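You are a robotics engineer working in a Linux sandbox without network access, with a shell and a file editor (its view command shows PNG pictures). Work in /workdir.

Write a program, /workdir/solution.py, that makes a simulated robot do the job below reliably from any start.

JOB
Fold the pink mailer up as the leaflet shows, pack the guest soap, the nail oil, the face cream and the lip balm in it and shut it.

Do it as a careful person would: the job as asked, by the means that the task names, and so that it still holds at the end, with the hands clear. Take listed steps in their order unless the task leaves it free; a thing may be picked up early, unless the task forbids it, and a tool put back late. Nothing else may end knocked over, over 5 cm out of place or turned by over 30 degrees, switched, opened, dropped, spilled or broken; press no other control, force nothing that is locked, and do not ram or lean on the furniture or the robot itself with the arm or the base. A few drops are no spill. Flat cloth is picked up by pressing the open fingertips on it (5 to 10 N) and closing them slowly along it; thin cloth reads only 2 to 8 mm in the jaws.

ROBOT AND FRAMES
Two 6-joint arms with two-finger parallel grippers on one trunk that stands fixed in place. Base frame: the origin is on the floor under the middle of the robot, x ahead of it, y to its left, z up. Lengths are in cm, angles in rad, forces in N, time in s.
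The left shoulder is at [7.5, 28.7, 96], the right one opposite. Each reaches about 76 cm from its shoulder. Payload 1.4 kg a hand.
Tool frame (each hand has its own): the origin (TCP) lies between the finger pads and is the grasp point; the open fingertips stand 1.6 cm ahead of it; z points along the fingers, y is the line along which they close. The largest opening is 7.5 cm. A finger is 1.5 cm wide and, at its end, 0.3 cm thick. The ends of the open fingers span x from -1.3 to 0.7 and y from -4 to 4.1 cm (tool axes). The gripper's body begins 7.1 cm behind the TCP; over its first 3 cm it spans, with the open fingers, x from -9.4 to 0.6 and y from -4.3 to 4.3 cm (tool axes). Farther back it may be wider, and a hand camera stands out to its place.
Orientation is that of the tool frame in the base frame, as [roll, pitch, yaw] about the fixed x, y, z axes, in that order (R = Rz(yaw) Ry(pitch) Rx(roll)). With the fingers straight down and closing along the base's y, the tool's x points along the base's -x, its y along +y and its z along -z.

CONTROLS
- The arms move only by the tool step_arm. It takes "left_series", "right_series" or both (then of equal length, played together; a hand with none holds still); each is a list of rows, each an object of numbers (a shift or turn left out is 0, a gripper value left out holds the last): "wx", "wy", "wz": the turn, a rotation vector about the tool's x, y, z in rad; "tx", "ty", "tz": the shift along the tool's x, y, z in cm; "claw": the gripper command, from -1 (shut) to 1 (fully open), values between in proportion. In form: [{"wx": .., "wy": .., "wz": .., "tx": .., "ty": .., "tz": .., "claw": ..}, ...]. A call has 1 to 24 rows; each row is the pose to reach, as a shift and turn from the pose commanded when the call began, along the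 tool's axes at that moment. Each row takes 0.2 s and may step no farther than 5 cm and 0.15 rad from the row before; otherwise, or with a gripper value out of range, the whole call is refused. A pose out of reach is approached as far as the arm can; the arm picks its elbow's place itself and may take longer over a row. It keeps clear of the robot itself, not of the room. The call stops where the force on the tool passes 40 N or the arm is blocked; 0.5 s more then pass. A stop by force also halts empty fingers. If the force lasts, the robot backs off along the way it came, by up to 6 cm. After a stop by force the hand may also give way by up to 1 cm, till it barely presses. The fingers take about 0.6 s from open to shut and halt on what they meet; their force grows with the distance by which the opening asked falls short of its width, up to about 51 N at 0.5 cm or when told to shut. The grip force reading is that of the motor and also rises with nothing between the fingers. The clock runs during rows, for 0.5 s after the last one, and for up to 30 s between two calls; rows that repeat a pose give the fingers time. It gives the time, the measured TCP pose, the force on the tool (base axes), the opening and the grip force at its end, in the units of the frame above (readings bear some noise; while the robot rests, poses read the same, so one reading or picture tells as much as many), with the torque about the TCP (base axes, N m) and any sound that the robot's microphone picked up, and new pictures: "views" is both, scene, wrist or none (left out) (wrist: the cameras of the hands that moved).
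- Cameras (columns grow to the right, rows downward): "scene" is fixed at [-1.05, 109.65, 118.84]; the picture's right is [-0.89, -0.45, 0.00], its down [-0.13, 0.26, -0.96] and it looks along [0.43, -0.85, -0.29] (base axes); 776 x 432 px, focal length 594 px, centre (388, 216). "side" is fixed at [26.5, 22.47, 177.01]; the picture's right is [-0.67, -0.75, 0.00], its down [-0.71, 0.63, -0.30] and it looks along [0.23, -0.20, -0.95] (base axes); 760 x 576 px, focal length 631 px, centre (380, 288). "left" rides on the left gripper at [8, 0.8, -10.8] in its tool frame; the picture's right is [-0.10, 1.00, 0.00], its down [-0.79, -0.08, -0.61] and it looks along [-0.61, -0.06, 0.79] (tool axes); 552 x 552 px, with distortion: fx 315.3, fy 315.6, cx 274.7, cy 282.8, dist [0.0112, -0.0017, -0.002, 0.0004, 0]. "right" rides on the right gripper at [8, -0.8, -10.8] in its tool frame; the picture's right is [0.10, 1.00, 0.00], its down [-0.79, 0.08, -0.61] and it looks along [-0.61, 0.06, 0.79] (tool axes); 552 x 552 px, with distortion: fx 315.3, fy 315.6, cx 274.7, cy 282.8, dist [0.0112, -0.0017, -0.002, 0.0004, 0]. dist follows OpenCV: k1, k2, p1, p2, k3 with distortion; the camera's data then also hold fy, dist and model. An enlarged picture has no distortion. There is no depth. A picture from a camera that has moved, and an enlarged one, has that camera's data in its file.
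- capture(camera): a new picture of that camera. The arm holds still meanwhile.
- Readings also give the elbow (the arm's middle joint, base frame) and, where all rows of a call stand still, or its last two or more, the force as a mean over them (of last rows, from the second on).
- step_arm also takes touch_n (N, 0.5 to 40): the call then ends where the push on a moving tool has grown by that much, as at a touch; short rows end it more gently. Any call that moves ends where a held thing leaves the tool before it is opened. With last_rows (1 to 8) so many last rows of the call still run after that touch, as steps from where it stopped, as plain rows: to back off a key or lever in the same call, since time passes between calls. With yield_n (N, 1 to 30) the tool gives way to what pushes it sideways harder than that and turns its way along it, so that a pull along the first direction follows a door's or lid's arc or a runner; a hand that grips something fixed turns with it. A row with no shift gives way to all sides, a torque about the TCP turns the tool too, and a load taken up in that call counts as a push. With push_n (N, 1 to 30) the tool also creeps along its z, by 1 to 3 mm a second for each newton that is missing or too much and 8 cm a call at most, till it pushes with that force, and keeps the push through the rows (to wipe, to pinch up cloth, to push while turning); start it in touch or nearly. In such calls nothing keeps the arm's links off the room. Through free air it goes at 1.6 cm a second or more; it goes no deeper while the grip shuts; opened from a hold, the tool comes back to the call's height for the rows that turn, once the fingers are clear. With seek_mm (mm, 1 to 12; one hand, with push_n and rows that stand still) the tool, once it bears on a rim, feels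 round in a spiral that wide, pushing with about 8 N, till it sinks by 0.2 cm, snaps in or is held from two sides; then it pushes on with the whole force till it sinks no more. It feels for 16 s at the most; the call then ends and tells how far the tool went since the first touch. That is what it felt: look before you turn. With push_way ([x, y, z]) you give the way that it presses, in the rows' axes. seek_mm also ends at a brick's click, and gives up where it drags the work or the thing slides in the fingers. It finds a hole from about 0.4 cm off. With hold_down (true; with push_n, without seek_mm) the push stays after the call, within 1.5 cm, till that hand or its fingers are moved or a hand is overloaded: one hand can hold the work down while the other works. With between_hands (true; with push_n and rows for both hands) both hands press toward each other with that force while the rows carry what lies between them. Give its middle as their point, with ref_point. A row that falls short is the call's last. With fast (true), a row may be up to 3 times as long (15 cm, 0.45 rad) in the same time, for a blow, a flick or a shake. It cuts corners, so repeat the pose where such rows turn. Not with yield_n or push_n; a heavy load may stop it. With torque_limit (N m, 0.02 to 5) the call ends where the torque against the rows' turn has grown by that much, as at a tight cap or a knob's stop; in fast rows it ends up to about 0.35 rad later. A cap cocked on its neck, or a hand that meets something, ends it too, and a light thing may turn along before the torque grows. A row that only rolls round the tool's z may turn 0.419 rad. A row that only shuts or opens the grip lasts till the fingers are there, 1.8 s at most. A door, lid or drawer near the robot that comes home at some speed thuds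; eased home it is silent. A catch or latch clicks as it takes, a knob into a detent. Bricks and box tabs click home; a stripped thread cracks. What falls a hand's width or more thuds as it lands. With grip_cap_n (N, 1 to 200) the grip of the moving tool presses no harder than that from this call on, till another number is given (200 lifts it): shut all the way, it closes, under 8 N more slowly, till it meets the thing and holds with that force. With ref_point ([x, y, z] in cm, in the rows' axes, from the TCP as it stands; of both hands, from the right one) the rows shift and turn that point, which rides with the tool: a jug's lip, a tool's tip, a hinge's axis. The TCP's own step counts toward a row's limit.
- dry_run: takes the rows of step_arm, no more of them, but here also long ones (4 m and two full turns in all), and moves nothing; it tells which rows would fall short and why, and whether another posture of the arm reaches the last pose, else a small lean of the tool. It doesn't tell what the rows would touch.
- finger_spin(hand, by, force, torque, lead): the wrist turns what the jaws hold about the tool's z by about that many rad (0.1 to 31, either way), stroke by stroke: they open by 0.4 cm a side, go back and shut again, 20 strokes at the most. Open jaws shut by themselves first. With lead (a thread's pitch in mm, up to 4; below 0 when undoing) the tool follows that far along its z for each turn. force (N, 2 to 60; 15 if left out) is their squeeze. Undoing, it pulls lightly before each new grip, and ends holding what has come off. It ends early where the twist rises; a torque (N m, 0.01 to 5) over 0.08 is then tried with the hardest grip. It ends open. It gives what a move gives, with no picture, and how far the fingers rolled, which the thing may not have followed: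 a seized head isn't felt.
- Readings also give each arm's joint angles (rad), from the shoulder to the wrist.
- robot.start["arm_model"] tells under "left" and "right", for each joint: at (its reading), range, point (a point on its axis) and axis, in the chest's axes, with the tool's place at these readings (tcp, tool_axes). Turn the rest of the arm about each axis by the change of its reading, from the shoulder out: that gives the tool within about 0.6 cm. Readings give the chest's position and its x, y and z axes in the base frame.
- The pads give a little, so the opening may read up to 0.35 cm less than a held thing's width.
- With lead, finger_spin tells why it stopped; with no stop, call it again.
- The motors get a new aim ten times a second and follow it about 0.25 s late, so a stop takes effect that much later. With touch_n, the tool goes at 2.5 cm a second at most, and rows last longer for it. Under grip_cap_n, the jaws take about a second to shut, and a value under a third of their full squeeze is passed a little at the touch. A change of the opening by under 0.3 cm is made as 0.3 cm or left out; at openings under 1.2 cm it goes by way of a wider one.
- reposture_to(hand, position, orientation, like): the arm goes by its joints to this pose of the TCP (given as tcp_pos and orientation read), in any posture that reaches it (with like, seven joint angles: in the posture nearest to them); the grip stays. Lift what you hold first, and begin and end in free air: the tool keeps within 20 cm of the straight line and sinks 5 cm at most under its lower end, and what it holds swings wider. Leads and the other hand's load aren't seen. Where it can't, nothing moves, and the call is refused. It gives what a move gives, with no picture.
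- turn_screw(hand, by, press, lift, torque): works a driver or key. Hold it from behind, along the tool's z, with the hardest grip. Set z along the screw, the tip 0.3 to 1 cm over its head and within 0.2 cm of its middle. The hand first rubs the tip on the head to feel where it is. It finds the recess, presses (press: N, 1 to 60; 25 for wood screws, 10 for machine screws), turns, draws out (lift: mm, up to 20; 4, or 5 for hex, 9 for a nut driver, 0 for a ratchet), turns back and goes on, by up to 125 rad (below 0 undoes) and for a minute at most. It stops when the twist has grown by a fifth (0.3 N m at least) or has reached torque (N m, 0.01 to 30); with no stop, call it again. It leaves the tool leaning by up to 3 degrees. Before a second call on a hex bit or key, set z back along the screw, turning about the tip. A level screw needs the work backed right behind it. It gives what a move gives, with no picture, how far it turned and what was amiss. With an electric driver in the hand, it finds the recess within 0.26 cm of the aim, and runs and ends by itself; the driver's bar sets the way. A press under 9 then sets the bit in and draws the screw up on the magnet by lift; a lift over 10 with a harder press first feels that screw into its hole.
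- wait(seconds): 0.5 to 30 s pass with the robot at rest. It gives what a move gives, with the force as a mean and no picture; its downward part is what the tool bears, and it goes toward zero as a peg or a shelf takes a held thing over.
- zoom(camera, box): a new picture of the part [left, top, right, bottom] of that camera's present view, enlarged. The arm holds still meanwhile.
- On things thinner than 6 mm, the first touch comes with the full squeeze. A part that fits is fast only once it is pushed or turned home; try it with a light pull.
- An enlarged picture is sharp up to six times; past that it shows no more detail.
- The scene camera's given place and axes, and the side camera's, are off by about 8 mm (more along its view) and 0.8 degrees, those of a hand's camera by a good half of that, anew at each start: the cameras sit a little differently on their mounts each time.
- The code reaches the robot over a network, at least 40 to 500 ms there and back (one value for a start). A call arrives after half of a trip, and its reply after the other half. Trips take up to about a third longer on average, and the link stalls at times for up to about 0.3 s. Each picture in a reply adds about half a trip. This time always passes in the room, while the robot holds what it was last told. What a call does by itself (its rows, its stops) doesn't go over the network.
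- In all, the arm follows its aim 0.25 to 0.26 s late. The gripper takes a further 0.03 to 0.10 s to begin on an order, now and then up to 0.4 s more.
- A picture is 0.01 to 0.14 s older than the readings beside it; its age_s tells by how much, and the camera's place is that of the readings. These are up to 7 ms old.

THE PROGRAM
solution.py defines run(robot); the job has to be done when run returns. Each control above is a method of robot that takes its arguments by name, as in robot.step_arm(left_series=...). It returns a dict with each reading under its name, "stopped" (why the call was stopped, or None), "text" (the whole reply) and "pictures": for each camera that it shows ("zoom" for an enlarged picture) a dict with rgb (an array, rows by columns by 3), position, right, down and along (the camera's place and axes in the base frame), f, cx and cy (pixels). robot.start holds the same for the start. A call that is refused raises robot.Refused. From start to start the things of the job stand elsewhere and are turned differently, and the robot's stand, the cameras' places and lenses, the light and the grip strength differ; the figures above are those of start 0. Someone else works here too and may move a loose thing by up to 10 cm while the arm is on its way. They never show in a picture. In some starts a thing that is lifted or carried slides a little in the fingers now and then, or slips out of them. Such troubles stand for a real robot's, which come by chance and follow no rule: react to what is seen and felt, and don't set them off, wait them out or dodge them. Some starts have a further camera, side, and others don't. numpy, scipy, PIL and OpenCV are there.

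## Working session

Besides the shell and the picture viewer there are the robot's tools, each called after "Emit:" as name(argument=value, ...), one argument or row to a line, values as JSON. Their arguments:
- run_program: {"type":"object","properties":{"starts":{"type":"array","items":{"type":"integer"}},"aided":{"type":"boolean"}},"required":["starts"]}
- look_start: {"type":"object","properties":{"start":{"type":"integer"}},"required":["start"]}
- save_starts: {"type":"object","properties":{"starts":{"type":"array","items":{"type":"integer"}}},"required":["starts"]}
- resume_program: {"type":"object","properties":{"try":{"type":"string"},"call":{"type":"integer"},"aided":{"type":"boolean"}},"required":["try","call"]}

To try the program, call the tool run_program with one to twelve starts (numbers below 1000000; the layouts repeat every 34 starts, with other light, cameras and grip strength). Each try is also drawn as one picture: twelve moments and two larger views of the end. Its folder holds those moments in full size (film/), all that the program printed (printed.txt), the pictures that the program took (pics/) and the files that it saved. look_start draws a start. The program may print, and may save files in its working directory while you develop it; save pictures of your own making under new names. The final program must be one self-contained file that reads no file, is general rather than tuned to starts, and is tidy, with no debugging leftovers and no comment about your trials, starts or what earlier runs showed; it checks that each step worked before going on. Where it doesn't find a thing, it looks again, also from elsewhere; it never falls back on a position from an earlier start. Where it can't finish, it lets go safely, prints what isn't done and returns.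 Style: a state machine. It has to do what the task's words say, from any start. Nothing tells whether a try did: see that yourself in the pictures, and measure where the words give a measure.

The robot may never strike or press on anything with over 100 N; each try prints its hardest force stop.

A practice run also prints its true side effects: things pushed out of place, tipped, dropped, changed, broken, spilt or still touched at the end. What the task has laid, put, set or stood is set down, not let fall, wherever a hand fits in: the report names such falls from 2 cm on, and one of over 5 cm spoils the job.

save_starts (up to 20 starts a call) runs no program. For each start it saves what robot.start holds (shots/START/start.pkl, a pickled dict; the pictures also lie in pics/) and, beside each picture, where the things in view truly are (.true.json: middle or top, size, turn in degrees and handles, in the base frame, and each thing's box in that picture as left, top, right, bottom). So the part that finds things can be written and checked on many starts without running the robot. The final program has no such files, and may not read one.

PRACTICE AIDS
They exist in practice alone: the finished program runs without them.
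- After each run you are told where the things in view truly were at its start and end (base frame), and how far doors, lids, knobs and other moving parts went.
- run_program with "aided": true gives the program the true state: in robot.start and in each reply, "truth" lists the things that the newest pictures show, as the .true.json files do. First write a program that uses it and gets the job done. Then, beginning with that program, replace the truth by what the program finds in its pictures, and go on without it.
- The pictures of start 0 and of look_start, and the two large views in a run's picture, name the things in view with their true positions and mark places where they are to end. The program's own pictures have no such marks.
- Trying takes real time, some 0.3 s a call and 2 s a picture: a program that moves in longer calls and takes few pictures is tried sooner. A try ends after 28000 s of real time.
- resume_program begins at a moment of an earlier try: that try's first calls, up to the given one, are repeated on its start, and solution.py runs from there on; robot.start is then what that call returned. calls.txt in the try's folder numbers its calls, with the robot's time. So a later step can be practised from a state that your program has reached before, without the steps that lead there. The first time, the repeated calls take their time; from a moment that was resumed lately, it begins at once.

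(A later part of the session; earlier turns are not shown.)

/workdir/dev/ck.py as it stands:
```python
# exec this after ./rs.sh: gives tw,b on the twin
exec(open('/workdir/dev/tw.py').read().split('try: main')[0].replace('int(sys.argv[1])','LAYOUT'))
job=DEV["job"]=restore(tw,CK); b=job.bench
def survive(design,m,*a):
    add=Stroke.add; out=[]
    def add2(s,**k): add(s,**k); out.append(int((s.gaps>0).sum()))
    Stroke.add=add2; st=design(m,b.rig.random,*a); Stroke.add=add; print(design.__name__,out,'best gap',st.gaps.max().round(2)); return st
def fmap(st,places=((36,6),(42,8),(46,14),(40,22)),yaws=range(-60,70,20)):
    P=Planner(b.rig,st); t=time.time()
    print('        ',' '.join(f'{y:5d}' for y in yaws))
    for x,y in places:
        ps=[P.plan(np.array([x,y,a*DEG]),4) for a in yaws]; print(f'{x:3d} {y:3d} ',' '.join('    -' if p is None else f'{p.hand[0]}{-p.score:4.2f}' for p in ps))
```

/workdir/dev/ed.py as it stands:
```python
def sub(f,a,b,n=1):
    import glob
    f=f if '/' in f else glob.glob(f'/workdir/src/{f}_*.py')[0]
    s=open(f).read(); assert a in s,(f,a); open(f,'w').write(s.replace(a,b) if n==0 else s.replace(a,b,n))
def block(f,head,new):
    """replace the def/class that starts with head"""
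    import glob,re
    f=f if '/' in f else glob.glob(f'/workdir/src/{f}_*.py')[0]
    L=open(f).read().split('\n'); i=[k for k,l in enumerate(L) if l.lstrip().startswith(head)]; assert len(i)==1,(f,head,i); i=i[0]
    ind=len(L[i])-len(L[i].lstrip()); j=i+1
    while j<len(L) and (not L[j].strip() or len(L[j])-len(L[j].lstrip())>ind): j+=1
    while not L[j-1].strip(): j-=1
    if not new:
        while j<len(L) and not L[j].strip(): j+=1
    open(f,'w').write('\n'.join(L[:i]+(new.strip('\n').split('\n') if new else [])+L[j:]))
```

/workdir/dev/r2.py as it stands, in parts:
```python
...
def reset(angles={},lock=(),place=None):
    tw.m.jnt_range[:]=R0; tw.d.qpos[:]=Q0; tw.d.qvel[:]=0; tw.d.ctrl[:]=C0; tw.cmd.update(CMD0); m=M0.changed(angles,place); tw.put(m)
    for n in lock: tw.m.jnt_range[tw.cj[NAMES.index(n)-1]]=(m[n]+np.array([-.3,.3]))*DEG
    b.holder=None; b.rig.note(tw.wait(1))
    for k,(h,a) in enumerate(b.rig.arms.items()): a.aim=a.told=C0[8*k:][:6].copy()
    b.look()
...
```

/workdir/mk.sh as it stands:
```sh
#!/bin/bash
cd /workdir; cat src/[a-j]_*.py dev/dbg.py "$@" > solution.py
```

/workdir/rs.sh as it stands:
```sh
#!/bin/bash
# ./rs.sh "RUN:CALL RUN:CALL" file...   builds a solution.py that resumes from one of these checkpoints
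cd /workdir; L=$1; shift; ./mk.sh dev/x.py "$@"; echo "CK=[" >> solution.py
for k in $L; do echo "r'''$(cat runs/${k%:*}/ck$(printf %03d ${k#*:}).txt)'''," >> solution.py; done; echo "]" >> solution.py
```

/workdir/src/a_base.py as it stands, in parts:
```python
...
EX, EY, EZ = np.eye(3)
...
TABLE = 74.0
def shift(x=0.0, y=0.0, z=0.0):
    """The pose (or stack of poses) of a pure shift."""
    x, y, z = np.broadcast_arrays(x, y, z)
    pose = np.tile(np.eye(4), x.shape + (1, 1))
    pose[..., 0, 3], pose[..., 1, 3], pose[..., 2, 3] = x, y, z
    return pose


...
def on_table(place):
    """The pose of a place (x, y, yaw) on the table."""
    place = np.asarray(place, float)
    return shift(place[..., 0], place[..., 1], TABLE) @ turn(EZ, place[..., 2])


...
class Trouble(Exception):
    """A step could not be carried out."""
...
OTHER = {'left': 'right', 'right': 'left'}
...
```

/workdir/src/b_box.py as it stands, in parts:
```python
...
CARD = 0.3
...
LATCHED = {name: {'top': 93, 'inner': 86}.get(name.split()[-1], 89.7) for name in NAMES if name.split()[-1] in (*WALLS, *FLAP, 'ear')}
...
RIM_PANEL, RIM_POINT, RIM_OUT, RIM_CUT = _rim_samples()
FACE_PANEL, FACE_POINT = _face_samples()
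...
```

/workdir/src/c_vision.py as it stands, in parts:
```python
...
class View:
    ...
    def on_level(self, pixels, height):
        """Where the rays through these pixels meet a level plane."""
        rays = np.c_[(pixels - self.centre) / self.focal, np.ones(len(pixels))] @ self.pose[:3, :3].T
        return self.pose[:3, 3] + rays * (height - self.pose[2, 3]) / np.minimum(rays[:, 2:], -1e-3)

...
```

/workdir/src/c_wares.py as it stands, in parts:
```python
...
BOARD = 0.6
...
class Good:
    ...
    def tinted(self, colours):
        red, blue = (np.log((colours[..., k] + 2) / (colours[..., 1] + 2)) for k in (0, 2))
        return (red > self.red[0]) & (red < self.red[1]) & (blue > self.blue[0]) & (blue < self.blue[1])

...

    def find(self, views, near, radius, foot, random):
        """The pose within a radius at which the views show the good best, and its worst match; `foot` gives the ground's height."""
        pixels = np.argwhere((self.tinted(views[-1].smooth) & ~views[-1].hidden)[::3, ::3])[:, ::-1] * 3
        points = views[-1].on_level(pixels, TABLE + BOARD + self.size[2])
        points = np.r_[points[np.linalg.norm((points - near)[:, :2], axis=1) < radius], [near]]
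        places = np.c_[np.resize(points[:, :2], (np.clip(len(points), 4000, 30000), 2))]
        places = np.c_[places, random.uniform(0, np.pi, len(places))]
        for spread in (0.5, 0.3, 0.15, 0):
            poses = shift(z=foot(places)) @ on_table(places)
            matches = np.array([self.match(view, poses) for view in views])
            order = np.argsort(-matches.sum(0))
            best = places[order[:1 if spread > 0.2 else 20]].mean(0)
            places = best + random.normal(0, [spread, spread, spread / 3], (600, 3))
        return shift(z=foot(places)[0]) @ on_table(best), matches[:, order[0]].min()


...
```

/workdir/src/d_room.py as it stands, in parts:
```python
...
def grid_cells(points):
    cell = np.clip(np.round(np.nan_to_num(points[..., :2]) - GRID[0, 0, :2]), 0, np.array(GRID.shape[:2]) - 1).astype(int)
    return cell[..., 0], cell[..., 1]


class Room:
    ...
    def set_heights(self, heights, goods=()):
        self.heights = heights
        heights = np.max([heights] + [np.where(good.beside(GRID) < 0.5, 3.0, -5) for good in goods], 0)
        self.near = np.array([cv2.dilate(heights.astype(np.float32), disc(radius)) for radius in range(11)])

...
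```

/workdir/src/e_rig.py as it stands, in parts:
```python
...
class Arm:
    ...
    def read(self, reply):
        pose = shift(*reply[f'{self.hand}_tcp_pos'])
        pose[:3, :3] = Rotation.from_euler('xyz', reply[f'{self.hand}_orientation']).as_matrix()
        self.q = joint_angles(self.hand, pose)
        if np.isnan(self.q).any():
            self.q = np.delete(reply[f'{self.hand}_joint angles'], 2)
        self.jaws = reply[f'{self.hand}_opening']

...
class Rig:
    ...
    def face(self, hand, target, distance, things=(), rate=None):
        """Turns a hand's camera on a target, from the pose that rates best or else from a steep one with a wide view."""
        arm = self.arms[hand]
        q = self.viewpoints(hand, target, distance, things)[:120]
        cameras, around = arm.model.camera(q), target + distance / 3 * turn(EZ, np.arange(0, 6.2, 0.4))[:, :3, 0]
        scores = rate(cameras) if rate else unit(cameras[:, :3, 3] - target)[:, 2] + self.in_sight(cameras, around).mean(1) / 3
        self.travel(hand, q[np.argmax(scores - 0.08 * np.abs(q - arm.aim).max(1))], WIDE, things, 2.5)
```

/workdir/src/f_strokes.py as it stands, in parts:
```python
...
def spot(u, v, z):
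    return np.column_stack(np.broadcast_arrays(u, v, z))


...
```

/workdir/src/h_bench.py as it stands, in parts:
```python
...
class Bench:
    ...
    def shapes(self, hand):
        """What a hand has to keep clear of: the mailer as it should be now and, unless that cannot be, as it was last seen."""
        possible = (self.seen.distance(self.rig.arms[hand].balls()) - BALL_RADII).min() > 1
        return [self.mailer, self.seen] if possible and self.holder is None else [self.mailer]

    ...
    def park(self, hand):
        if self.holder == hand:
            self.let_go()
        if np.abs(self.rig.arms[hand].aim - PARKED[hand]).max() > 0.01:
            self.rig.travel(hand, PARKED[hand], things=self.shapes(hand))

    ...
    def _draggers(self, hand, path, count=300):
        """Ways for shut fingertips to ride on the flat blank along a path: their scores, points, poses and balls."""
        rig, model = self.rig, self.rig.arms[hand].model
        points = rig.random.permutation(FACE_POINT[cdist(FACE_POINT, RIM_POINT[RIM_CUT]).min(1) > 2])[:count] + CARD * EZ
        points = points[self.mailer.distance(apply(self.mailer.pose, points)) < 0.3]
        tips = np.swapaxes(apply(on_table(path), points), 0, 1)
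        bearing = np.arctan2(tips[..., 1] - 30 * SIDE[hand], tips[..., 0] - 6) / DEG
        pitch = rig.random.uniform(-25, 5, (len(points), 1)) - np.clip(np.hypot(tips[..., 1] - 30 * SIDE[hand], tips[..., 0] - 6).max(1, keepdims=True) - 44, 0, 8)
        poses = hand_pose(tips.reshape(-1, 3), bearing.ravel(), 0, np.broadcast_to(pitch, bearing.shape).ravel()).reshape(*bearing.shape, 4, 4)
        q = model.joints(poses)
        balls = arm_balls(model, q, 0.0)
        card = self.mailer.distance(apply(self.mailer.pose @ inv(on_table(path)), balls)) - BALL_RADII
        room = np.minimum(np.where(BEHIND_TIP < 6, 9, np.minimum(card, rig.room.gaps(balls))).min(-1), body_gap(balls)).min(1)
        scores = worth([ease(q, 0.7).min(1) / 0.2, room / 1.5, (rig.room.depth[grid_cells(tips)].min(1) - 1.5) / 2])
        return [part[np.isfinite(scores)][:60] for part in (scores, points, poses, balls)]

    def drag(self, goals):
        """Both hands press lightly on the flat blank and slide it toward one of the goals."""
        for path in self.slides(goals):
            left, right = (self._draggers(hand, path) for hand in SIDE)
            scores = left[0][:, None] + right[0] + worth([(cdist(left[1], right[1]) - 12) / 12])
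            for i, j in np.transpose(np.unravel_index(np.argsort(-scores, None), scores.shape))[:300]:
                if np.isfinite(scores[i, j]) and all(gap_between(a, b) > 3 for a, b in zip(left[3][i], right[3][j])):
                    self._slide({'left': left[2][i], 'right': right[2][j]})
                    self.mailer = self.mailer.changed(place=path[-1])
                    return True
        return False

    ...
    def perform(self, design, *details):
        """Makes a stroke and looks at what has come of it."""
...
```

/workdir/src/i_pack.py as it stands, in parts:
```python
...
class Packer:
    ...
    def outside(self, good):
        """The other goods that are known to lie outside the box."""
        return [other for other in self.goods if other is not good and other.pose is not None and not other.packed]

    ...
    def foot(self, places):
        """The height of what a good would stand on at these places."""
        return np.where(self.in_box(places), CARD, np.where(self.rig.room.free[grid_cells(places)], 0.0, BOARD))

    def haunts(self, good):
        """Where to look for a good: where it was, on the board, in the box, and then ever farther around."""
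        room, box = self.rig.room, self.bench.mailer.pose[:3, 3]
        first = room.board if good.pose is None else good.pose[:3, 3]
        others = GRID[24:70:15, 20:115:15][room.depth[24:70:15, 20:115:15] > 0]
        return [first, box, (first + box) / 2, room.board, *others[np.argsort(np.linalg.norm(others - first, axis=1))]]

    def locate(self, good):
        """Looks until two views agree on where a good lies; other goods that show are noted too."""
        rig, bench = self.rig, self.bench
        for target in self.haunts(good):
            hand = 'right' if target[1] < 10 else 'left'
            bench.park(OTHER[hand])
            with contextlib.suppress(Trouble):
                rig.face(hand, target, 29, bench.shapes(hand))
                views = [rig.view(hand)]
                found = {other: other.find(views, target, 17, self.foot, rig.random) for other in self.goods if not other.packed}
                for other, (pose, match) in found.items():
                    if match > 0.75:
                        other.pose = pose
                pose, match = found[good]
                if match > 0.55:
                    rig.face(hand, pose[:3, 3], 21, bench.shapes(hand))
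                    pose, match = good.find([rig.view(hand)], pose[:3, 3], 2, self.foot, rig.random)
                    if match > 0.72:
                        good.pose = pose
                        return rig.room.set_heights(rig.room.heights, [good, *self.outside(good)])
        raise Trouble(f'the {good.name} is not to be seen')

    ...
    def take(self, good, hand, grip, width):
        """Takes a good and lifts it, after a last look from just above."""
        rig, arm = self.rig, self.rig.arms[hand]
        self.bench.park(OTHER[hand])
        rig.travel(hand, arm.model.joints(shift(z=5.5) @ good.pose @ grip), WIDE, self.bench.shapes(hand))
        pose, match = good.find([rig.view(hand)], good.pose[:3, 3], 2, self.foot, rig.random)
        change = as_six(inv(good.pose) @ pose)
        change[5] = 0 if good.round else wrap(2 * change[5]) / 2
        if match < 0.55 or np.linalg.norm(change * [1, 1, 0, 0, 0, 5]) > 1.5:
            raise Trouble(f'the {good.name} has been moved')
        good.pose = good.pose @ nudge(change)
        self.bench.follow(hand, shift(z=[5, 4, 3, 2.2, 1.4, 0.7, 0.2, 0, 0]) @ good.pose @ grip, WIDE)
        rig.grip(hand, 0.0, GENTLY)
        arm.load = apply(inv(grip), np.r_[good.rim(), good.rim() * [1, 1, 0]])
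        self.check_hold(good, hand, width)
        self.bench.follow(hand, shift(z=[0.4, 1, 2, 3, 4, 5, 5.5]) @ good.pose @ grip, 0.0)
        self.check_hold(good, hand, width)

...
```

```bash
cd /workdir && cat > /tmp/e.py <<'EOF'
exec(open('/workdir/dev/ed.py').read())
W='/workdir/src/c_wares.py'
block(W,'def find(self, views','''
    def find(self, view, near, radius, foot, random):
        """The pose within a radius at which the view shows the good best, and its match; `foot` gives the ground's height."""
        pixels = np.argwhere((self.tinted(view.smooth) & ~view.hidden)[::3, ::3])[:, ::-1] * 3
        points = view.on_level(pixels, TABLE + BOARD + self.size[2])
        points = np.r_[points[np.linalg.norm((points - near)[:, :2], axis=1) < radius], [near]]
        places = np.resize(points[:, :2], (np.clip(len(points), 4000, 30000), 2))
        places = np.c_[places, random.uniform(0, np.pi, len(places))]
        for spread in (0.5, 0.3, 0.15, 0):
            matches = self.match(view, shift(z=foot(places)) @ on_table(places))
            best = places[np.argsort(-matches)[:1 if spread > 0.2 else 20]].mean(0)
            places = best + random.normal(0, [spread, spread, spread / 3], (600, 3))
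        return shift(z=foot(places)[0]) @ on_table(best), matches.max()
''')
block('i','def locate(self','''
    def sight(self, good, view, near, radius):
        """Where a view shows a good, and how well; off the table or on tall things, it is something else."""
        pose, match = good.find(view, near, radius, self.foot, self.rig.random)
        return pose, match * (0 <= self.rig.room.heights[grid_cells(pose[:3, 3])] < 8)

    def locate(self, good):
        """Looks until two views agree on where a good lies; other goods that show are noted too."""
        rig, bench = self.rig, self.bench
        for enough, target in itertools.product((0.82, 0.68), self.haunts(good)):
            hand = 'right' if target[1] < 10 else 'left'
            bench.park(OTHER[hand])
            with contextlib.suppress(Trouble):
                rig.face(hand, target, 29, bench.shapes(hand))
                view = rig.view(hand)
                found = {other: self.sight(other, view, target, 19) for other in self.goods if not other.packed}
                for other, (pose, match) in found.items():
                    if match > enough:
                        other.pose = pose
                pose, match = found[good]
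                if match > enough - 0.15:
                    rig.face(hand, pose[:3, 3], 21, bench.shapes(hand))
                    pose, match = self.sight(good, rig.view(hand), pose[:3, 3], 2)
                    if match > enough:
                        good.pose = pose
                        return rig.room.set_heights(rig.room.heights, [good, *self.outside(good)])
        raise Trouble(f'the {good.name} is not to be seen')
''')
sub('i',"pose, match = good.find([rig.view(hand)], good.pose[:3, 3], 2, self.foot, rig.random)","pose, match = self.sight(good, rig.view(hand), good.pose[:3, 3], 2)")
sub('h','''        points = rig.random.permutation(FACE_POINT[cdist(FACE_POINT, RIM_POINT[RIM_CUT]).min(1) > 2])[:count] + CARD * EZ
''','''        points = rig.random.permutation(FACE_POINT[cdist(FACE_POINT, RIM_POINT[RIM_CUT]).min(1) > 2])[:count] + CARD * EZ
        if self.fixed:
            points = spot(rig.random.uniform(-4, 4, count), rig.random.choice([-9, 9], count), 6.1)
''')
sub('h',"Ways for shut fingertips to ride on the flat blank along a path","Ways for shut fingertips to ride on flat card or the box's sides along a path")
sub('h',"Both hands press lightly on the flat blank and","Both hands press lightly on the mailer and")
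EOF
python /tmp/e.py; ./rs.sh 054_start4:265; cat > /tmp/a.py <<'EOF'
exec(open('/workdir/dev/r2.py').read())
A={**LATCHED,'tuck':58,'left wing':95,'right wing':95,'lid':53}; b.fixed=LATCHED
for pl in ([44,16,.8],[42,12,0]):
    reset(A,list(LATCHED),pl); log=lambda *a:print(*a) if 'drag' in a or '->' in a[0] else 0
    try: b.perform(shutting)
    except Trouble as t: print(t)
    tw.say('end')
EOF
timeout 550 python /tmp/a.py | cut -c1-230
```

```text
       -> False
    drag to (38.47 4.67 41.9) call 265
       -> False
       -> False
    drag to (37.71 7.24 46.8) call 265
       -> False
       -> False
    drag to (38.48 5.24 42.1) call 265
       -> False
       -> False
    drag to (37.96 5.98 43.0) call 265
       -> False
       -> False
    drag to (38.47 8.62 47.6) call 265
       -> False
the hands cannot get at the mailer
   1.5 end (44.00 16.00 45.8) tilt 0 front=90 back=89 lid=52 tuck=55 lfe=90 lbe=90 lo=89 lt=93 li=86 lw=89 rfe=90 rbe=90 ro=89 rt=93 ri=86 rw=89
       -> False
    drag to (36.53 2.34 27.6) call 265
       -> (36.53 2.34 27.6)Traceback (most recent call last):
  File "/tmp/a.py", line 5, in <module>
    try: b.perform(shutting)
         ~~~~~~~~~^^^^^^^^^^
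  File "/workdir/solution.py", line 2593, in <lambda>
    old=getattr(cls,name); g=lambda s,*a,**k: f(old,s,*a,**k); g.__name__=name; setattr(cls,name,g)
                                              ~^^^^^^^^^^^^^^
  File "/workdir/solution.py", line 2621, in _
    def _(old,b,design,*a): log('--',design.__name__,*a); old(b,design,*a)
                                                          ~~~^^^^^^^^^^^^^
  File "/workdir/solution.py", line 2119, in perform
    self.make(stroke, plan)
    ~~~~~~~~~^^^^^^^^^^^^^^
  File "/workdir/solution.py", line 2593, in <lambda>
    old=getattr(cls,name); g=lambda s,*a,**k: f(old,s,*a,**k); g.__name__=name; setattr(cls,name,g)
                                              ~^^^^^^^^^^^^^^
  File "/workdir/solution.py", line 2619, in _
    def _(old,b,st,p): log(plan_text(st,p),'call',b.rig.robot.n); old(b,st,p)
                                                                  ~~~^^^^^^^^
  File "/workdir/solution.py", line 1959, in make
    self.work(plan.hold[0], OTHER[plan.hand], plan.hold[1])
    ~~~~~~~~~^^^^^^^^^^^^^^^^^^^^^^^^^^^^^^^^^^^^^^^^^^^^^^
  File "/workdir/solution.py", line 1971, in work
    self.play(stroke, hand, way)
    ~~~~~~~~~^^^^^^^^^^^^^^^^^^^
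  File "/workdir/solution.py", line 1986, in play
    self.follow(hand, shift(*leads.T) @ poses, openings, forces)
    ~~~~~~~~~~~^^^^^^^^^^^^^^^^^^^^^^^^^^^^^^^^^^^^^^^^^^^^^^^^^
  File "/workdir/solution.py", line 2593, in <lambda>
    old=getattr(cls,name); g=lambda s,*a,**k: f(old,s,*a,**k); g.__name__=name; setattr(cls,name,g)
                                              ~^^^^^^^^^^^^^^
  File "/workdir/solution.py", line 2630, in _
    log('      .',r.n,hand[0],'err',np.round((tip_of(a.pose)-tip)@R,1),'F',np.round(tip_force(a)@R,1),'jaw',round(a.jaws,2),extra)
    ~~~^^^^^^^^^^^^^^^^^^^^^^^^^^^^^^^^^^^^^^^^^^^^^^^^^^^^^^^^^^^^^^^^^^^^^^^^^^^^^^^^^^^^^^^^^^^^^^^^^^^^^^^^^^^^^^^^^^^^^^^^^^^
  File "/tmp/a.py", line 4, in <lambda>
    reset(A,list(LATCHED),pl); log=lambda *a:print(*a) if 'drag' in a or '->' in a[0] else 0
                                                          ^^^^^^^^^^^
ValueError: The truth value of an array with more than one element is ambiguous. Use a.any() or a.all()
```

```bash
cd /workdir && cat dev/tw.py | cut -c1-250; echo "STOP='raise_back'" > /tmp/o.py; ./rs.sh 054_start4:52 /tmp/o.py; timeout 300 python dev/tw.py 4 2>&1 | cut -c1-160 | head -30
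```

```text
# run the current solution.py (a resume program) on the twin: python dev/tw.py LAYOUT
exec(compile(open('/workdir/solution.py').read(),'/workdir/solution.py','exec')); import sys,os,glob; exec(open('/workdir/dev/twin.py').read()); log.echo=True; os.chdir('/tmp')
tw=Twin(int(sys.argv[1])); _r=restore; Spy.twin=1
def restore(robot,txt):
    job=_r(robot,txt); DEV['off']=np.eye(4); b=job.bench
    for k,(h,a) in enumerate(b.rig.arms.items()):
        q=joint_angles(h,a.model.tool(a.aim)) if b.holder!=h else PARKED[h]; a.model.errors[:]=0; tw.d.qpos[tw.qa[h]:][:6]=tw.d.ctrl[8*k:][:6]=a.q=a.aim=a.told=q; tw.cmd[h]=tool_pose(h,q)
    b.holder=None; tw.put(b.mailer); b.rig.note(tw.wait(.5)); return job
try: main(tw)
finally: tw.film and tw.save(4,20)
-- turning_page
    drag to (35.46 13.53 -15.2) call 52
     confirm 56 l (-0.11 0.01 0.2) agree 1704>1693 sh0.95 true None
       -> (35.46 13.53 -15.2)
  LOOK 61 21s n2 sh0.96 cpu5 (37.47 13.76 -8.0)   
       err None 
   plan left -0.17 [-8.1,2.8,0.5] up[-1,0,10] cam[0,-10,0] hold [13.1,0.7,0.7] up[1,-7,7] cam[1,-7,-7] call 61
     confirm 63 r (0.12 0.13 -0.2) agree 1716>1717 sh0.93 true None
      . 64 r err [-0.1 -0.  -0. ] F [  0.1  -0.  -18.9] jaw 6.69 
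      . 66 l err [ 0.1  0.3 -0.1] F [ 6.2 -0.2  0.1] jaw 7.54 
      . 67 l err [ 0.3  0.3 -0. ] F [ 5.7 -0.6 -2.3] jaw 5.1 
      . 69 l err [-0.1 -0.2  0.4] F [ 1.8 -0.1 -1.9] jaw 2.51 
      . 70 l err [ 0.7 -0.1  0.4] F [ 1.4 -0.1 -0.4] jaw 0.28 
      . 72 l err [ 0.1 -0.1  0.3] F [ 0.3 -0.2 -1.7] jaw 0.28 
      . 73 r err [0.1 0.1 0.2] F [ 0.   0.1 -0.3] jaw 6.69 
      . 75 l err [ 0.1 -0.2  0.3] F [-0.2  0.1 -1.4] jaw 0.28 
      . 77 l err [-0. -0. -0.] F [-0.1  0.1  0.5] jaw 4.5 
  LOOK 81 82s n2 sh0.97 cpu5 (37.56 13.65 -8.8)  front=60 back=36 
       err None 
-- raising_front 143 20
   plan left -0.17 [-8.5,6.3,4.1] up[-1,0,10] cam[0,-10,0] hold [2.1,-9.2,0.3] up[-1,0,10] cam[-10,-2,-1] call 81
     confirm 84 r (0.04 0.03 -0.1) agree 2136>2135 sh0.99 true None
      . 85 r err [-0.3  0.2 -0. ] F [  0.2  -0.1 -18.7] jaw 5.96 
      . 87 l err [0.2 0.  0.1] F [ 0.9 -0.1  0.2] jaw 2.51 
      . 88 l err [0.6 0.  0.1] F [1.8 0.2 0.4] jaw 2.51 
      . 89 l err [0.6 0.1 0. ] F [ 2.3  0.2 -1.3] jaw 2.51 
      . 90 l err [0.4 0.1 0.1] F [ 1.9 -0.1 -3.7] jaw 2.5 
      . 91 l err [-0.   0.   0.5] F [ 2.7 -0.7 -8.1] jaw 2.51 
      . 92 l err [-0.2  0.   0.9] F [  4.   -1.3 -11.8] jaw 2.51 
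      . 94 l err [ 0.  0. -0.] F [ 0. -0.  0.] jaw 2.5 
```

```bash
cd /workdir; echo "WATCH=('shut_lid',)" > /tmp/o.py; ./mk.sh dev/x.py /tmp/o.py; python -m py_compile solution.py
```

```text
(no output)
```

Emit:
run_program(
  starts=[5,6,7,8,9,10,11,12,13,14,17,22],
  aided=true,
)

```text
start 5: the program ran to its end; ended at 2745 s after 666 calls; force stops 0; side effects: none; picture: runs/055_start5/film.png
truly, at the start (base frame, cm): pink mailer middle [48.5, 15.6, 74.1], turned -142.0 degrees; guest soap middle [42.3, -21.0, 75.6], turned -36.0 degrees; pink mailer inside top [48.8, 15.3, 74.3], turned -142.0 degrees; nail oil middle [43.2, -34.0, 75.8], turned -36.0 degrees; face cream middle [49.3, -26.1, 75.9], turned -36.0 degrees; lip balm middle [36.2, -28.9, 75.4], turned -36.0 degrees; pink mailer right inner wall middle [33.7, 4.2, 74.1], turned to 0.0 degrees (shut 90.0, open 0.0); pink mailer right wall top middle [36.2, 6.1, 74.1], turned to 0.0 degrees (shut 90.0, open 0.0); pink mailer right outer wall middle [38.8, 8.1, 74.1], turned to -0.0 degrees (shut 90.0, open 0.0); pink mailer right front ear middle [34.3, 15.2, 74.1], turned to -0.0 degrees (shut 90.0, open 0.0); pink mailer right back ear middle [44.6, 1.9, 74.1], turned to 0.0 degrees (shut 90.0, open 0.0); gift goods board middle [42.8, -27.5, 74.3], turned -36.0 degrees; pink mailer front wall middle [43.3, 22.3, 74.1], turned to 0.0 degrees (shut 90.0, open 0.0); pink mailer right lid wing middle [50.7, -4.2, 74.1], turned to 0.0 degrees (shut 90.0, open 0.0); pink mailer back wall middle [53.7, 8.8, 74.1], turned to -0.0 degrees (shut 90.0, open 0.0); pink mailer lid middle [58.9, 2.2, 74.1], turned to -0.0 degrees (shut 90.0, open 0.0)
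truly, at the end (base frame, cm): pink mailer middle [37.8, 5.6, 74.1], turned -49.0 degrees; guest soap middle [37.0, 4.8, 75.3], turned -48.0 degrees; pink mailer inside top [38.1, 5.8, 74.3], turned -49.0 degrees; face cream middle [42.1, 2.0, 75.6], turned 156.0 degrees; lip balm middle [34.7, 10.5, 75.1], turned 38.0 degrees; gift goods board middle [42.8, -27.5, 74.3], turned -36.0 degrees; pink mailer left wall top middle [31.9, 12.4, 79.9], turned to 92.7 degrees (shut 90.0, open 0.0); pink mailer left back ear middle [34.2, 14.4, 76.9], turned to 89.5 degrees (shut 90.0, open 0.0); pink mailer left outer wall middle [31.6, 12.6, 77.1], turned to 89.5 degrees (shut 90.0, open 0.0); pink mailer left lid wing middle [32.4, 11.8, 77.6], turned to 88.9 degrees (shut 90.0, open 0.0); pink mailer right front ear middle [41.3, -3.3, 77.0], turned to 89.5 degrees (shut 90.0, open 0.0); pink mailer left inner wall middle [32.1, 12.1, 77.1], turned to 86.6 degrees (shut 90.0, open 0.0)
truly, parts that move: pink mailer right inner wall turns from 90 (shut) to 0 (open) degrees: 0 at the start, -0.2 to 122.5 on the way, 85.7 at the end; pink mailer right wall top turns from 90 (shut) to 0 (open) degrees: 0 at the start, -0.1 to 98.1 on the way, 93.6 at the end; pink mailer right outer wall turns from 90 (shut) to 0 (open) degrees: -0 at the start, -0 to 90.5 on the way, 89.5 at the end; pink mailer right front ear turns from 90 (shut) to 0 (open) degrees: -0 at the start, -0 to 145.7 on the way, 89.5 at the end; pink mailer right back ear turns from 90 (shut) to 0 (open) degrees: 0 at the start, -1 to 138.8 on the way, 89.5 at the end; pink mailer front wall turns from 90 (shut) to 0 (open) degrees: 0 at the start, -2.7 to 131.6 on the way, 89.1 at the end; pink mailer right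 lid wing turns from 90 (shut) to 0 (open) degrees: 0 at the start, 0 to 153.2 on the way, 91 at the end; pink mailer back wall turns from 90 (shut) to 0 (open) degrees: -0 at the start, -0 to 91.3 on the way, 90.9 at the end
Stopped at shut_lid (the hands cannot get at the mailer): the mailer is not shut.

start 6: the program ran to its end; ended at 2982 s after 729 calls; force stops 0; side effects: none; picture: runs/055_start6/film.png
truly, at the start (base frame, cm): pink mailer middle [39.2, 12.3, 74.1], turned -55.0 degrees; guest soap middle [56.7, -29.3, 75.6], turned -110.0 degrees; pink mailer inside top [39.5, 12.5, 74.3], turned -55.0 degrees; nail oil middle [44.4, -33.9, 75.8], turned -110.0 degrees; face cream middle [53.8, -37.5, 75.9], turned -110.0 degrees; lip balm middle [47.4, -25.7, 75.4], turned -110.0 degrees; pink mailer front wall middle [32.2, 7.4, 74.1], turned to 0.0 degrees (shut 90.0, open 0.0); pink mailer right front ear middle [38.9, -1.9, 74.1], turned to -0.0 degrees (shut 90.0, open 0.0); pink mailer left front ear middle [25.7, 16.8, 74.1], turned to -0.0 degrees (shut 90.0, open 0.0); pink mailer right outer wall middle [46.3, 2.3, 74.1], turned to -0.0 degrees (shut 90.0, open 0.0); pink mailer left outer wall middle [32.2, 22.3, 74.1], turned to -0.0 degrees (shut 90.0, open 0.0); pink mailer right wall top middle [48.1, -0.4, 74.1], turned to 0.0 degrees (shut 90.0, open 0.0); pink mailer left wall top middle [30.3, 24.9, 74.1], turned to 0.0 degrees (shut 90.0, open 0.0); pink mailer right inner wall middle [49.9, -3.0, 74.1], turned to 0.0 degrees (shut 90.0, open 0.0); pink mailer back wall middle [46.2, 17.2, 74.1], turned to -0.0 degrees (shut 90.0, open 0.0); pink mailer left inner wall middle [28.5, 27.5, 74.1],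 turned to 0.0 degrees (shut 90.0, open 0.0)
truly, at the end (base frame, cm): pink mailer middle [35.0, 2.7, 74.1], turned -65.0 degrees; guest soap middle [36.7, 3.3, 75.3], turned -66.0 degrees; pink mailer inside top [35.4, 2.9, 74.3], turned -65.0 degrees; nail oil middle [33.5, 1.8, 75.5], turned -65.0 degrees; face cream middle [33.8, 8.3, 75.6], turned -52.0 degrees; lip balm middle [37.9, -1.3, 75.1], turned -53.0 degrees; gift goods board middle [50.6, -31.6, 74.3], turned -110.0 degrees; pink mailer right wall top middle [38.8, -5.5, 79.9], turned to 92.8 degrees (shut 90.0, open 0.0); pink mailer right front ear middle [35.9, -6.8, 77.0], turned to 89.5 degrees (shut 90.0, open 0.0); pink mailer right outer wall middle [38.9, -5.8, 77.1], turned to 89.5 degrees (shut 90.0, open 0.0); pink mailer right lid wing middle [38.5, -4.8, 77.6], turned to 89.1 degrees (shut 90.0, open 0.0); pink mailer right inner wall middle [38.6, -5.1, 77.1], turned to 86.5 degrees (shut 90.0, open 0.0); pink mailer left wall top middle [31.3, 10.9, 79.9], turned to 92.7 degrees (shut 90.0, open 0.0); pink mailer right back ear middle [41.6, -4.2, 76.9], turned to 89.5 degrees (shut 90.0, open 0.0)
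truly, parts that move: pink mailer front wall turns from 90 (shut) to 0 (open) degrees: 0 at the start, -1.3 to 132.8 on the way, 89.1 at the end; pink mailer right front ear turns from 90 (shut) to 0 (open) degrees: -0 at the start, -0 to 149.7 on the way, 89.5 at the end; pink mailer left front ear turns from 90 (shut) to 0 (open) degrees: -0 at the start, -0 to 144.9 on the way, 89.5 at the end; pink mailer right outer wall turns from 90 (shut) to 0 (open) degrees: -0 at the start, -0.1 to 90.4 on the way, 89.5 at the end; pink mailer left outer wall turns from 90 (shut) to 0 (open) degrees: -0 at the start, -0.1 to 90.5 on the way, 89.5 at the end; pink mailer right wall top turns from 90 (shut) to 0 (open) degrees: 0 at the start, -0.3 to 99.5 on the way, 92.8 at the end; pink mailer left wall top turns from 90 (shut) to 0 (open) degrees: 0 at the start, -0.2 to 98 on the way, 92.7 at the end; pink mailer right inner wall turns from 90 (shut) to 0 (open) degrees: 0 at the start, -0.2 to 109.7 on the way, 86.5 at the end
Stopped at shut_lid (the hands cannot get at the mailer): the mailer is not shut.

start 7: the simulator could not run this start; take another

start 8: the program ran to its end; ended at 2072 s after 701 calls; force stops 0; side effects: none; picture: runs/055_start8/film.png
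truly, at the start (base frame, cm): pink mailer middle [48.7, 15.2, 74.1], turned -16.0 degrees; guest soap middle [60.9, -20.1, 75.6], turned -123.0 degrees; pink mailer inside top [48.8, 15.6, 74.3], turned -16.0 degrees; nail oil middle [47.9, -21.7, 75.8], turned -123.0 degrees; face cream middle [56.1, -27.4, 75.9], turned -123.0 degrees; lip balm middle [52.7, -14.4, 75.4], turned -123.0 degrees; pink mailer left front ear middle [35.3, 10.4, 74.1], turned to -0.0 degrees (shut 90.0, open 0.0); pink mailer left wall top middle [33.9, 19.6, 74.1], turned to 0.0 degrees (shut 90.0, open 0.0); pink mailer left inner wall middle [30.8, 20.5, 74.1], turned to 0.0 degrees (shut 90.0, open 0.0); pink mailer left outer wall middle [37.0, 18.7, 74.1], turned to -0.0 degrees (shut 90.0, open 0.0); pink mailer front wall middle [46.3, 7.0, 74.1], turned to 0.0 degrees (shut 90.0, open 0.0); pink mailer left back ear middle [40.1, 26.5, 74.1], turned to 0.0 degrees (shut 90.0, open 0.0); pink mailer back wall middle [51.1, 23.4, 74.1], turned to -0.0 degrees (shut 90.0, open 0.0); pink mailer left lid wing middle [43.6, 34.5, 74.1], turned to 0.0 degrees (shut 90.0, open 0.0); pink mailer right front ear middle [57.4, 3.9, 74.1], turned to -0.0 degrees (shut 90.0, open 0.0); pink mailer right outer wall middle [60.5, 11.7, 74.1], turned to -0.0 degrees (shut 90.0, open 0.0)
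truly, at the end (base frame, cm): pink mailer middle [35.8, 4.8, 74.1], turned -61.0 degrees; guest soap middle [34.5, 3.8, 75.3], turned -61.0 degrees; nail oil middle [37.9, 5.8, 75.5], turned -65.0 degrees; face cream middle [33.8, 10.0, 75.6], turned -9.0 degrees; lip balm middle [39.1, 1.1, 75.1], turned 35.0 degrees; pink mailer left wall top middle [31.4, 12.7, 79.9], turned to 94.3 degrees (shut 90.0, open 0.0); pink mailer right wall top middle [40.2, -3.1, 79.9], turned to 92.8 degrees (shut 90.0, open 0.0); pink mailer right front ear middle [37.4, -4.6, 77.0], turned to 89.5 degrees (shut 90.0, open 0.0); gift goods board middle [54.4, -20.9, 74.3], turned -123.0 degrees; pink mailer left back ear middle [34.1, 14.2, 76.9], turned to 89.5 degrees (shut 90.0, open 0.0); pink mailer left outer wall middle [31.2, 12.9, 77.1], turned to 89.5 degrees (shut 90.0, open 0.0); pink mailer right outer wall middle [40.4, -3.4, 77.1], turned to 89.5 degrees (shut 90.0, open 0.0)
truly, parts that move: pink mailer left front ear turns from 90 (shut) to 0 (open) degrees: -0 at the start, -1.8 to 142.8 on the way, 89.5 at the end; pink mailer left wall top turns from 90 (shut) to 0 (open) degrees: 0 at the start, -1.2 to 94.9 on the way, 94.3 at the end; pink mailer left inner wall turns from 90 (shut) to 0 (open) degrees: 0 at the start, -0.8 to 121.4 on the way, 84.9 at the end; pink mailer left outer wall turns from 90 (shut) to 0 (open) degrees: -0 at the start, -0.3 to 90.5 on the way, 89.5 at the end; pink mailer front wall turns from 90 (shut) to 0 (open) degrees: 0 at the start, -0.8 to 135.3 on the way, 89.2 at the end; pink mailer left back ear turns from 90 (shut) to 0 (open) degrees: 0 at the start, -2.6 to 137.7 on the way, 89.5 at the end; pink mailer back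 wall turns from 90 (shut) to 0 (open) degrees: -0 at the start, -1.2 to 91.3 on the way, 91.3 at the end; pink mailer left lid wing turns from 90 (shut) to 0 (open) degrees: 0 at the start, 0 to 147.2 on the way, 88.9 at the end
The mailer is folded, packed and shut.

start 9: the simulator could not run this start; take another

start 10: the simulator could not run this start; take another

start 11: the simulator could not run this start; take another

start 12: the program ran to its end; ended at 1084 s after 376 calls; force stops 0; side effects: none; picture: runs/055_start12/film.png
truly, at the start (base frame, cm): pink mailer middle [42.7, 6.5, 74.1], turned -107.0 degrees; guest soap middle [44.8, -35.4, 75.6], turned -140.0 degrees; pink mailer inside top [43.0, 6.4, 74.3], turned -107.0 degrees; nail oil middle [31.9, -33.1, 75.8], turned -140.0 degrees; face cream middle [38.1, -41.0, 75.9], turned -140.0 degrees; lip balm middle [38.6, -27.5, 75.4], turned -140.0 degrees; pink mailer right front ear middle [31.2, -1.9, 74.1], turned to -0.0 degrees (shut 90.0, open 0.0); pink mailer front wall middle [34.5, 9.1, 74.1], turned to 0.0 degrees (shut 90.0, open 0.0); gift goods board middle [38.4, -34.2, 74.3], turned -140.0 degrees; pink mailer right outer wall middle [39.0, -5.2, 74.1], turned to -0.0 degrees (shut 90.0, open 0.0); pink mailer right wall top middle [38.0, -8.2, 74.1], turned to 0.0 degrees (shut 90.0, open 0.0); pink mailer right inner wall middle [37.1, -11.3, 74.1], turned to 0.0 degrees (shut 90.0, open 0.0); pink mailer right back ear middle [47.2, -6.9, 74.1], turned to 0.0 degrees (shut 90.0, open 0.0); pink mailer left front ear middle [38.1, 20.0, 74.1], turned to -0.0 degrees (shut 90.0, open 0.0); pink mailer back wall middle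 [50.8, 4.0, 74.1], turned to -0.0 degrees (shut 90.0, open 0.0); pink mailer left outer wall middle [46.3, 18.2, 74.1], turned to -0.0 degrees (shut 90.0, open 0.0)
truly, at the end (base frame, cm): pink mailer middle [43.3, 6.4, 74.2], turned -108.0 degrees; guest soap middle [44.8, -35.4, 75.6], turned -140.0 degrees; pink mailer inside top [43.7, 6.2, 74.3], turned -108.0 degrees; nail oil middle [31.9, -33.1, 75.8], turned -140.0 degrees; face cream middle [38.1, -41.0, 75.9], turned -140.0 degrees; lip balm middle [38.6, -27.5, 75.4], turned -140.0 degrees; gift goods board middle [38.4, -34.2, 74.3], turned -140.0 degrees; pink mailer right inner wall middle [37.5, -11.4, 74.2], turned to -0.0 degrees (shut 90.0, open 0.0); pink mailer right lid wing middle [51.9, -7.3, 83.3], turned to 1.5 degrees (shut 90.0, open 0.0); pink mailer right wall top middle [38.5, -8.4, 74.2], turned to -0.0 degrees (shut 90.0, open 0.0); pink mailer left front ear middle [41.0, 19.2, 76.9], turned to -0.1 degrees (shut 90.0, open 0.0); pink mailer right front ear middle [33.8, -2.6, 76.9], turned to -0.0 degrees (shut 90.0, open 0.0)
truly, parts that move: pink mailer right front ear turns from 90 (shut) to 0 (open) degrees: -0 at the start, -0 to -0 on the way, -0 at the end; pink mailer front wall turns from 90 (shut) to 0 (open) degrees: 0 at the start, -2.4 to 131.7 on the way, 78 at the end; pink mailer right outer wall turns from 90 (shut) to 0 (open) degrees: -0 at the start, -0 to 0.3 on the way, 0.1 at the end; pink mailer right wall top turns from 90 (shut) to 0 (open) degrees: 0 at the start, 0 to 0 on the way, -0 at the end; pink mailer right inner wall turns from 90 (shut) to 0 (open) degrees: 0 at the start, 0 to 0 on the way, -0 at the end; pink mailer right back ear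 turns from 90 (shut) to 0 (open) degrees: 0 at the start, 0 to 0 on the way, 0 at the end; pink mailer left front ear turns from 90 (shut) to 0 (open) degrees: -0 at the start, -0.1 to -0 on the way, -0.1 at the end; pink mailer back wall turns from 90 (shut) to 0 (open) degrees: -0 at the start, -0 to 79.9 on the way, 52.8 at the end
Stopped at raise_back (the right hand has lost the card): the mailer is not folded up; the guest soap is not packed; the nail oil is not packed; the face cream is not packed; the lip balm is not packed; the mailer is not shut.

start 13: the program ran to its end; ended at 1962 s after 634 calls; force stops 0; side effects: none; picture: runs/055_start13/film.png
truly, at the start (base frame, cm): pink mailer middle [52.0, 31.4, 74.1], turned 26.0 degrees; guest soap middle [47.8, -22.3, 75.6], turned 173.0 degrees; pink mailer inside top [51.8, 31.8, 74.3], turned 26.0 degrees; nail oil middle [40.6, -11.3, 75.8], turned 173.0 degrees; face cream middle [39.1, -21.2, 75.9], turned 173.0 degrees; lip balm middle [49.3, -12.4, 75.4], turned 173.0 degrees; pink mailer left inner wall middle [35.2, 23.3, 74.1], turned to 0.0 degrees (shut 90.0, open 0.0); pink mailer left wall top middle [38.0, 24.6, 74.1], turned to 0.0 degrees (shut 90.0, open 0.0); pink mailer left front ear middle [45.3, 18.8, 74.1], turned to -0.0 degrees (shut 90.0, open 0.0); pink mailer left outer wall middle [40.9, 26.1, 74.1], turned to -0.0 degrees (shut 90.0, open 0.0); pink mailer left back ear middle [38.0, 34.0, 74.1], turned to 0.0 degrees (shut 90.0, open 0.0); pink mailer front wall middle [55.7, 23.7, 74.1], turned to 0.0 degrees (shut 90.0, open 0.0); pink mailer left lid wing middle [35.2, 42.2, 74.1], turned to 0.0 degrees (shut 90.0, open 0.0); pink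 mailer back wall middle [48.2, 39.1, 74.1], turned to -0.0 degrees (shut 90.0, open 0.0); gift goods board middle [44.2, -16.8, 74.3], turned 173.0 degrees; pink mailer lid middle [44.6, 46.7, 74.1], turned to -0.0 degrees (shut 90.0, open 0.0)
truly, at the end (base frame, cm): pink mailer middle [36.8, 10.3, 74.1], turned -71.0 degrees; guest soap middle [37.8, 10.6, 75.3], turned 112.0 degrees; nail oil middle [34.7, 9.6, 75.5], turned -71.0 degrees; face cream middle [39.8, 5.7, 75.6], turned -47.0 degrees; lip balm middle [35.4, 15.6, 75.1], turned -97.0 degrees; pink mailer left wall top middle [33.9, 18.8, 79.9], turned to 92.7 degrees (shut 90.0, open 0.0); gift goods board middle [44.2, -16.9, 74.3], turned 173.0 degrees; pink mailer left outer wall middle [33.8, 19.1, 77.1], turned to 89.5 degrees (shut 90.0, open 0.0); pink mailer left lid wing middle [34.2, 18.1, 77.6], turned to 88.9 degrees (shut 90.0, open 0.0); pink mailer left front ear middle [30.9, 17.7, 77.0], turned to 89.5 degrees (shut 90.0, open 0.0); pink mailer left inner wall middle [34.0, 18.4, 77.1], turned to 86.6 degrees (shut 90.0, open 0.0); pink mailer left back ear middle [36.8, 19.8, 76.9], turned to 89.5 degrees (shut 90.0, open 0.0)
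truly, parts that move: pink mailer left inner wall turns from 90 (shut) to 0 (open) degrees: 0 at the start, -0.1 to 121.4 on the way, 86.6 at the end; pink mailer left wall top turns from 90 (shut) to 0 (open) degrees: 0 at the start, -0.2 to 94 on the way, 92.7 at the end; pink mailer left front ear turns from 90 (shut) to 0 (open) degrees: -0 at the start, -3.5 to 148.2 on the way, 89.5 at the end; pink mailer left outer wall turns from 90 (shut) to 0 (open) degrees: -0 at the start, -0.1 to 90.5 on the way, 89.5 at the end; pink mailer left back ear turns from 90 (shut) to 0 (open) degrees: 0 at the start, -1.2 to 135.6 on the way, 89.5 at the end; pink mailer front wall turns from 90 (shut) to 0 (open) degrees: 0 at the start, -2.3 to 137.3 on the way, 89.1 at the end; pink mailer left lid wing turns from 90 (shut) to 0 (open) degrees: 0 at the start, 0 to 148.2 on the way, 88.9 at the end; pink mailer back wall turns from 90 (shut) to 0 (open) degrees: -0 at the start, -0.6 to 91.3 on the way, 91.3 at the end
The mailer is folded, packed and shut.

start 14: the simulator could not run this start; take another

start 17: the program ran to its end; ended at 3113 s after 1031 calls; force stops 0; side effects: none; picture: runs/055_start17/film.png
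truly, at the start (base frame, cm): pink mailer middle [36.2, 28.8, 74.1], turned -60.0 degrees; guest soap middle [44.3, -20.1, 75.6], turned 117.0 degrees; pink mailer inside top [36.6, 29.0, 74.3], turned -60.0 degrees; nail oil middle [49.3, -8.0, 75.8], turned 117.0 degrees; face cream middle [40.3, -12.4, 75.9], turned 117.0 degrees; lip balm middle [53.3, -15.8, 75.4], turned 117.0 degrees; pink mailer right front ear middle [34.7, 14.7, 74.1], turned to -0.0 degrees (shut 90.0, open 0.0); pink mailer front wall middle [28.9, 24.6, 74.1], turned to 0.0 degrees (shut 90.0, open 0.0); pink mailer right outer wall middle [42.4, 18.2, 74.1], turned to -0.0 degrees (shut 90.0, open 0.0); pink mailer right wall top middle [44.0, 15.4, 74.1], turned to 0.0 degrees (shut 90.0, open 0.0); pink mailer right inner wall middle [45.6, 12.7, 74.1], turned to 0.0 degrees (shut 90.0, open 0.0); pink mailer left front ear middle [23.2, 34.6, 74.1], turned to -0.0 degrees (shut 90.0, open 0.0); pink mailer right back ear middle [49.3, 23.1, 74.1], turned to 0.0 degrees (shut 90.0, open 0.0); pink mailer back wall middle [43.7, 33.1, 74.1], turned to -0.0 degrees (shut 90.0, open 0.0); pink mailer left outer wall middle [30.1, 39.4, 74.1], turned to -0.0 degrees (shut 90.0, open 0.0); pink mailer left wall top middle [28.5, 42.2, 74.1], turned to 0.0 degrees (shut 90.0, open 0.0)
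truly, at the end (base frame, cm): pink mailer middle [32.2, 4.2, 74.1], turned -49.0 degrees; guest soap middle [34.7, 6.4, 75.3], turned 136.0 degrees; pink mailer inside top [32.5, 4.5, 74.3], turned -49.0 degrees; nail oil middle [31.1, 3.8, 75.5], turned 133.0 degrees; face cream middle [36.8, 0.7, 75.6], turned 149.0 degrees; lip balm middle [29.4, 9.0, 75.1], turned -165.0 degrees; gift goods board middle [46.8, -14.1, 74.3], turned 117.0 degrees; pink mailer right wall top middle [38.2, -2.6, 79.9], turned to 92.4 degrees (shut 90.0, open 0.0); pink mailer right outer wall middle [38.4, -2.9, 77.1], turned to 89.5 degrees (shut 90.0, open 0.0); pink mailer right lid wing middle [37.7, -2.0, 77.6], turned to 88.9 degrees (shut 90.0, open 0.0); pink mailer right inner wall middle [37.9, -2.3, 77.1], turned to 86.9 degrees (shut 90.0, open 0.0); pink mailer left wall top middle [26.3, 11.0, 79.9], turned to 93.5 degrees (shut 90.0, open 0.0)
truly, parts that move: pink mailer right front ear turns from 90 (shut) to 0 (open) degrees: -0 at the start, -4.1 to 144.6 on the way, 89.5 at the end; pink mailer front wall turns from 90 (shut) to 0 (open) degrees: 0 at the start, -0.5 to 136.7 on the way, 89.1 at the end; pink mailer right outer wall turns from 90 (shut) to 0 (open) degrees: -0 at the start, -0 to 90.5 on the way, 89.5 at the end; pink mailer right wall top turns from 90 (shut) to 0 (open) degrees: 0 at the start, 0 to 98.3 on the way, 92.4 at the end; pink mailer right inner wall turns from 90 (shut) to 0 (open) degrees: 0 at the start, 0 to 122.8 on the way, 86.9 at the end; pink mailer left front ear turns from 90 (shut) to 0 (open) degrees: -0 at the start, -4.1 to 143.5 on the way, 89.5 at the end; pink mailer right back ear turns from 90 (shut) to 0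 (open) degrees: 0 at the start, -1.1 to 139.9 on the way, 89.5 at the end; pink mailer back wall turns from 90 (shut) to 0 (open) degrees: -0 at the start, -0 to 91.3 on the way, 90.9 at the end
The mailer is folded, packed and shut.

start 22: the program ran to its end; ended at 1892 s after 624 calls; force stops 0; side effects: none; picture: runs/055_start22/film.png
truly, at the start (base frame, cm): pink mailer middle [47.2, 32.9, 74.1], turned -180.0 degrees; guest soap middle [48.6, -6.3, 75.6], turned -81.0 degrees; pink mailer inside top [47.2, 32.5, 74.3], turned -180.0 degrees; nail oil middle [40.0, -16.1, 75.8], turned -81.0 degrees; face cream middle [49.9, -14.8, 75.9], turned -81.0 degrees; lip balm middle [38.7, -7.5, 75.4], turned -81.0 degrees; pink mailer right back ear middle [35.7, 24.4, 74.1], turned to 0.0 degrees (shut 90.0, open 0.0); pink mailer right outer wall middle [34.9, 32.9, 74.1], turned to -0.0 degrees (shut 90.0, open 0.0); pink mailer right wall top middle [31.7, 32.9, 74.1], turned to 0.0 degrees (shut 90.0, open 0.0); pink mailer right lid wing middle [36.9, 15.8, 74.1], turned to 0.0 degrees (shut 90.0, open 0.0); pink mailer right inner wall middle [28.5, 32.9, 74.1], turned to 0.0 degrees (shut 90.0, open 0.0); pink mailer back wall middle [47.2, 24.3, 74.1], turned to -0.0 degrees (shut 90.0, open 0.0); pink mailer lid middle [47.2, 15.9, 74.1], turned to -0.0 degrees (shut 90.0, open 0.0); pink mailer right front ear middle [35.7, 41.3, 74.1], turned to -0.0 degrees (shut 90.0, open 0.0); pink mailer front wall middle [47.2, 41.4, 74.1], turned to 0.0 degrees (shut 90.0, open 0.0); pink mailer tuck flap middle [47.2, 7.9, 74.1], turned to -0.0 degrees (shut 90.0, open 0.0)
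truly, at the end (base frame, cm): pink mailer middle [38.0, 10.2, 74.1], turned -52.0 degrees; guest soap middle [37.5, 9.9, 75.3], turned -54.0 degrees; pink mailer inside top [38.3, 10.5, 74.3], turned -52.0 degrees; nail oil middle [40.7, 12.3, 75.5], turned -52.0 degrees; face cream middle [42.2, 7.1, 75.6], turned 35.0 degrees; lip balm middle [35.4, 15.5, 75.1], turned -15.0 degrees; pink mailer left wall top middle [32.5, 17.3, 79.9], turned to 92.7 degrees (shut 90.0, open 0.0); pink mailer left back ear middle [34.9, 19.3, 76.9], turned to 89.5 degrees (shut 90.0, open 0.0); pink mailer left outer wall middle [32.3, 17.6, 77.1], turned to 89.5 degrees (shut 90.0, open 0.0); pink mailer left lid wing middle [33.0, 16.8, 77.6], turned to 88.9 degrees (shut 90.0, open 0.0); pink mailer left inner wall middle [32.7, 17.0, 77.1], turned to 86.6 degrees (shut 90.0, open 0.0); gift goods board middle [44.3, -11.2, 74.3], turned -81.0 degrees; pink mailer left front ear middle [29.9, 15.3, 77.0], turned to 89.5 degrees (shut 90.0, open 0.0)
truly, parts that move: pink mailer right back ear turns from 90 (shut) to 0 (open) degrees: 0 at the start, -3.1 to 143.8 on the way, 89.5 at the end; pink mailer right outer wall turns from 90 (shut) to 0 (open) degrees: -0 at the start, -0 to 90.4 on the way, 89.5 at the end; pink mailer right wall top turns from 90 (shut) to 0 (open) degrees: 0 at the start, -0.3 to 99.2 on the way, 92.7 at the end; pink mailer right lid wing turns from 90 (shut) to 0 (open) degrees: 0 at the start, 0 to 152.4 on the way, 90.2 at the end; pink mailer right inner wall turns from 90 (shut) to 0 (open) degrees: 0 at the start, 0 to 109.8 on the way, 86.6 at the end; pink mailer back wall turns from 90 (shut) to 0 (open) degrees: -0 at the start, -0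 to 91.3 on the way, 90.9 at the end; pink mailer lid turns from 90 (shut) to 0 (open) degrees: -0 at the start, -3.2 to 91.5 on the way, 91.4 at the end; pink mailer right front ear turns from 90 (shut) to 0 (open) degrees: -0 at the start, -2.1 to 145.4 on the way, 89.5 at the end
The mailer is folded, packed and shut.
```

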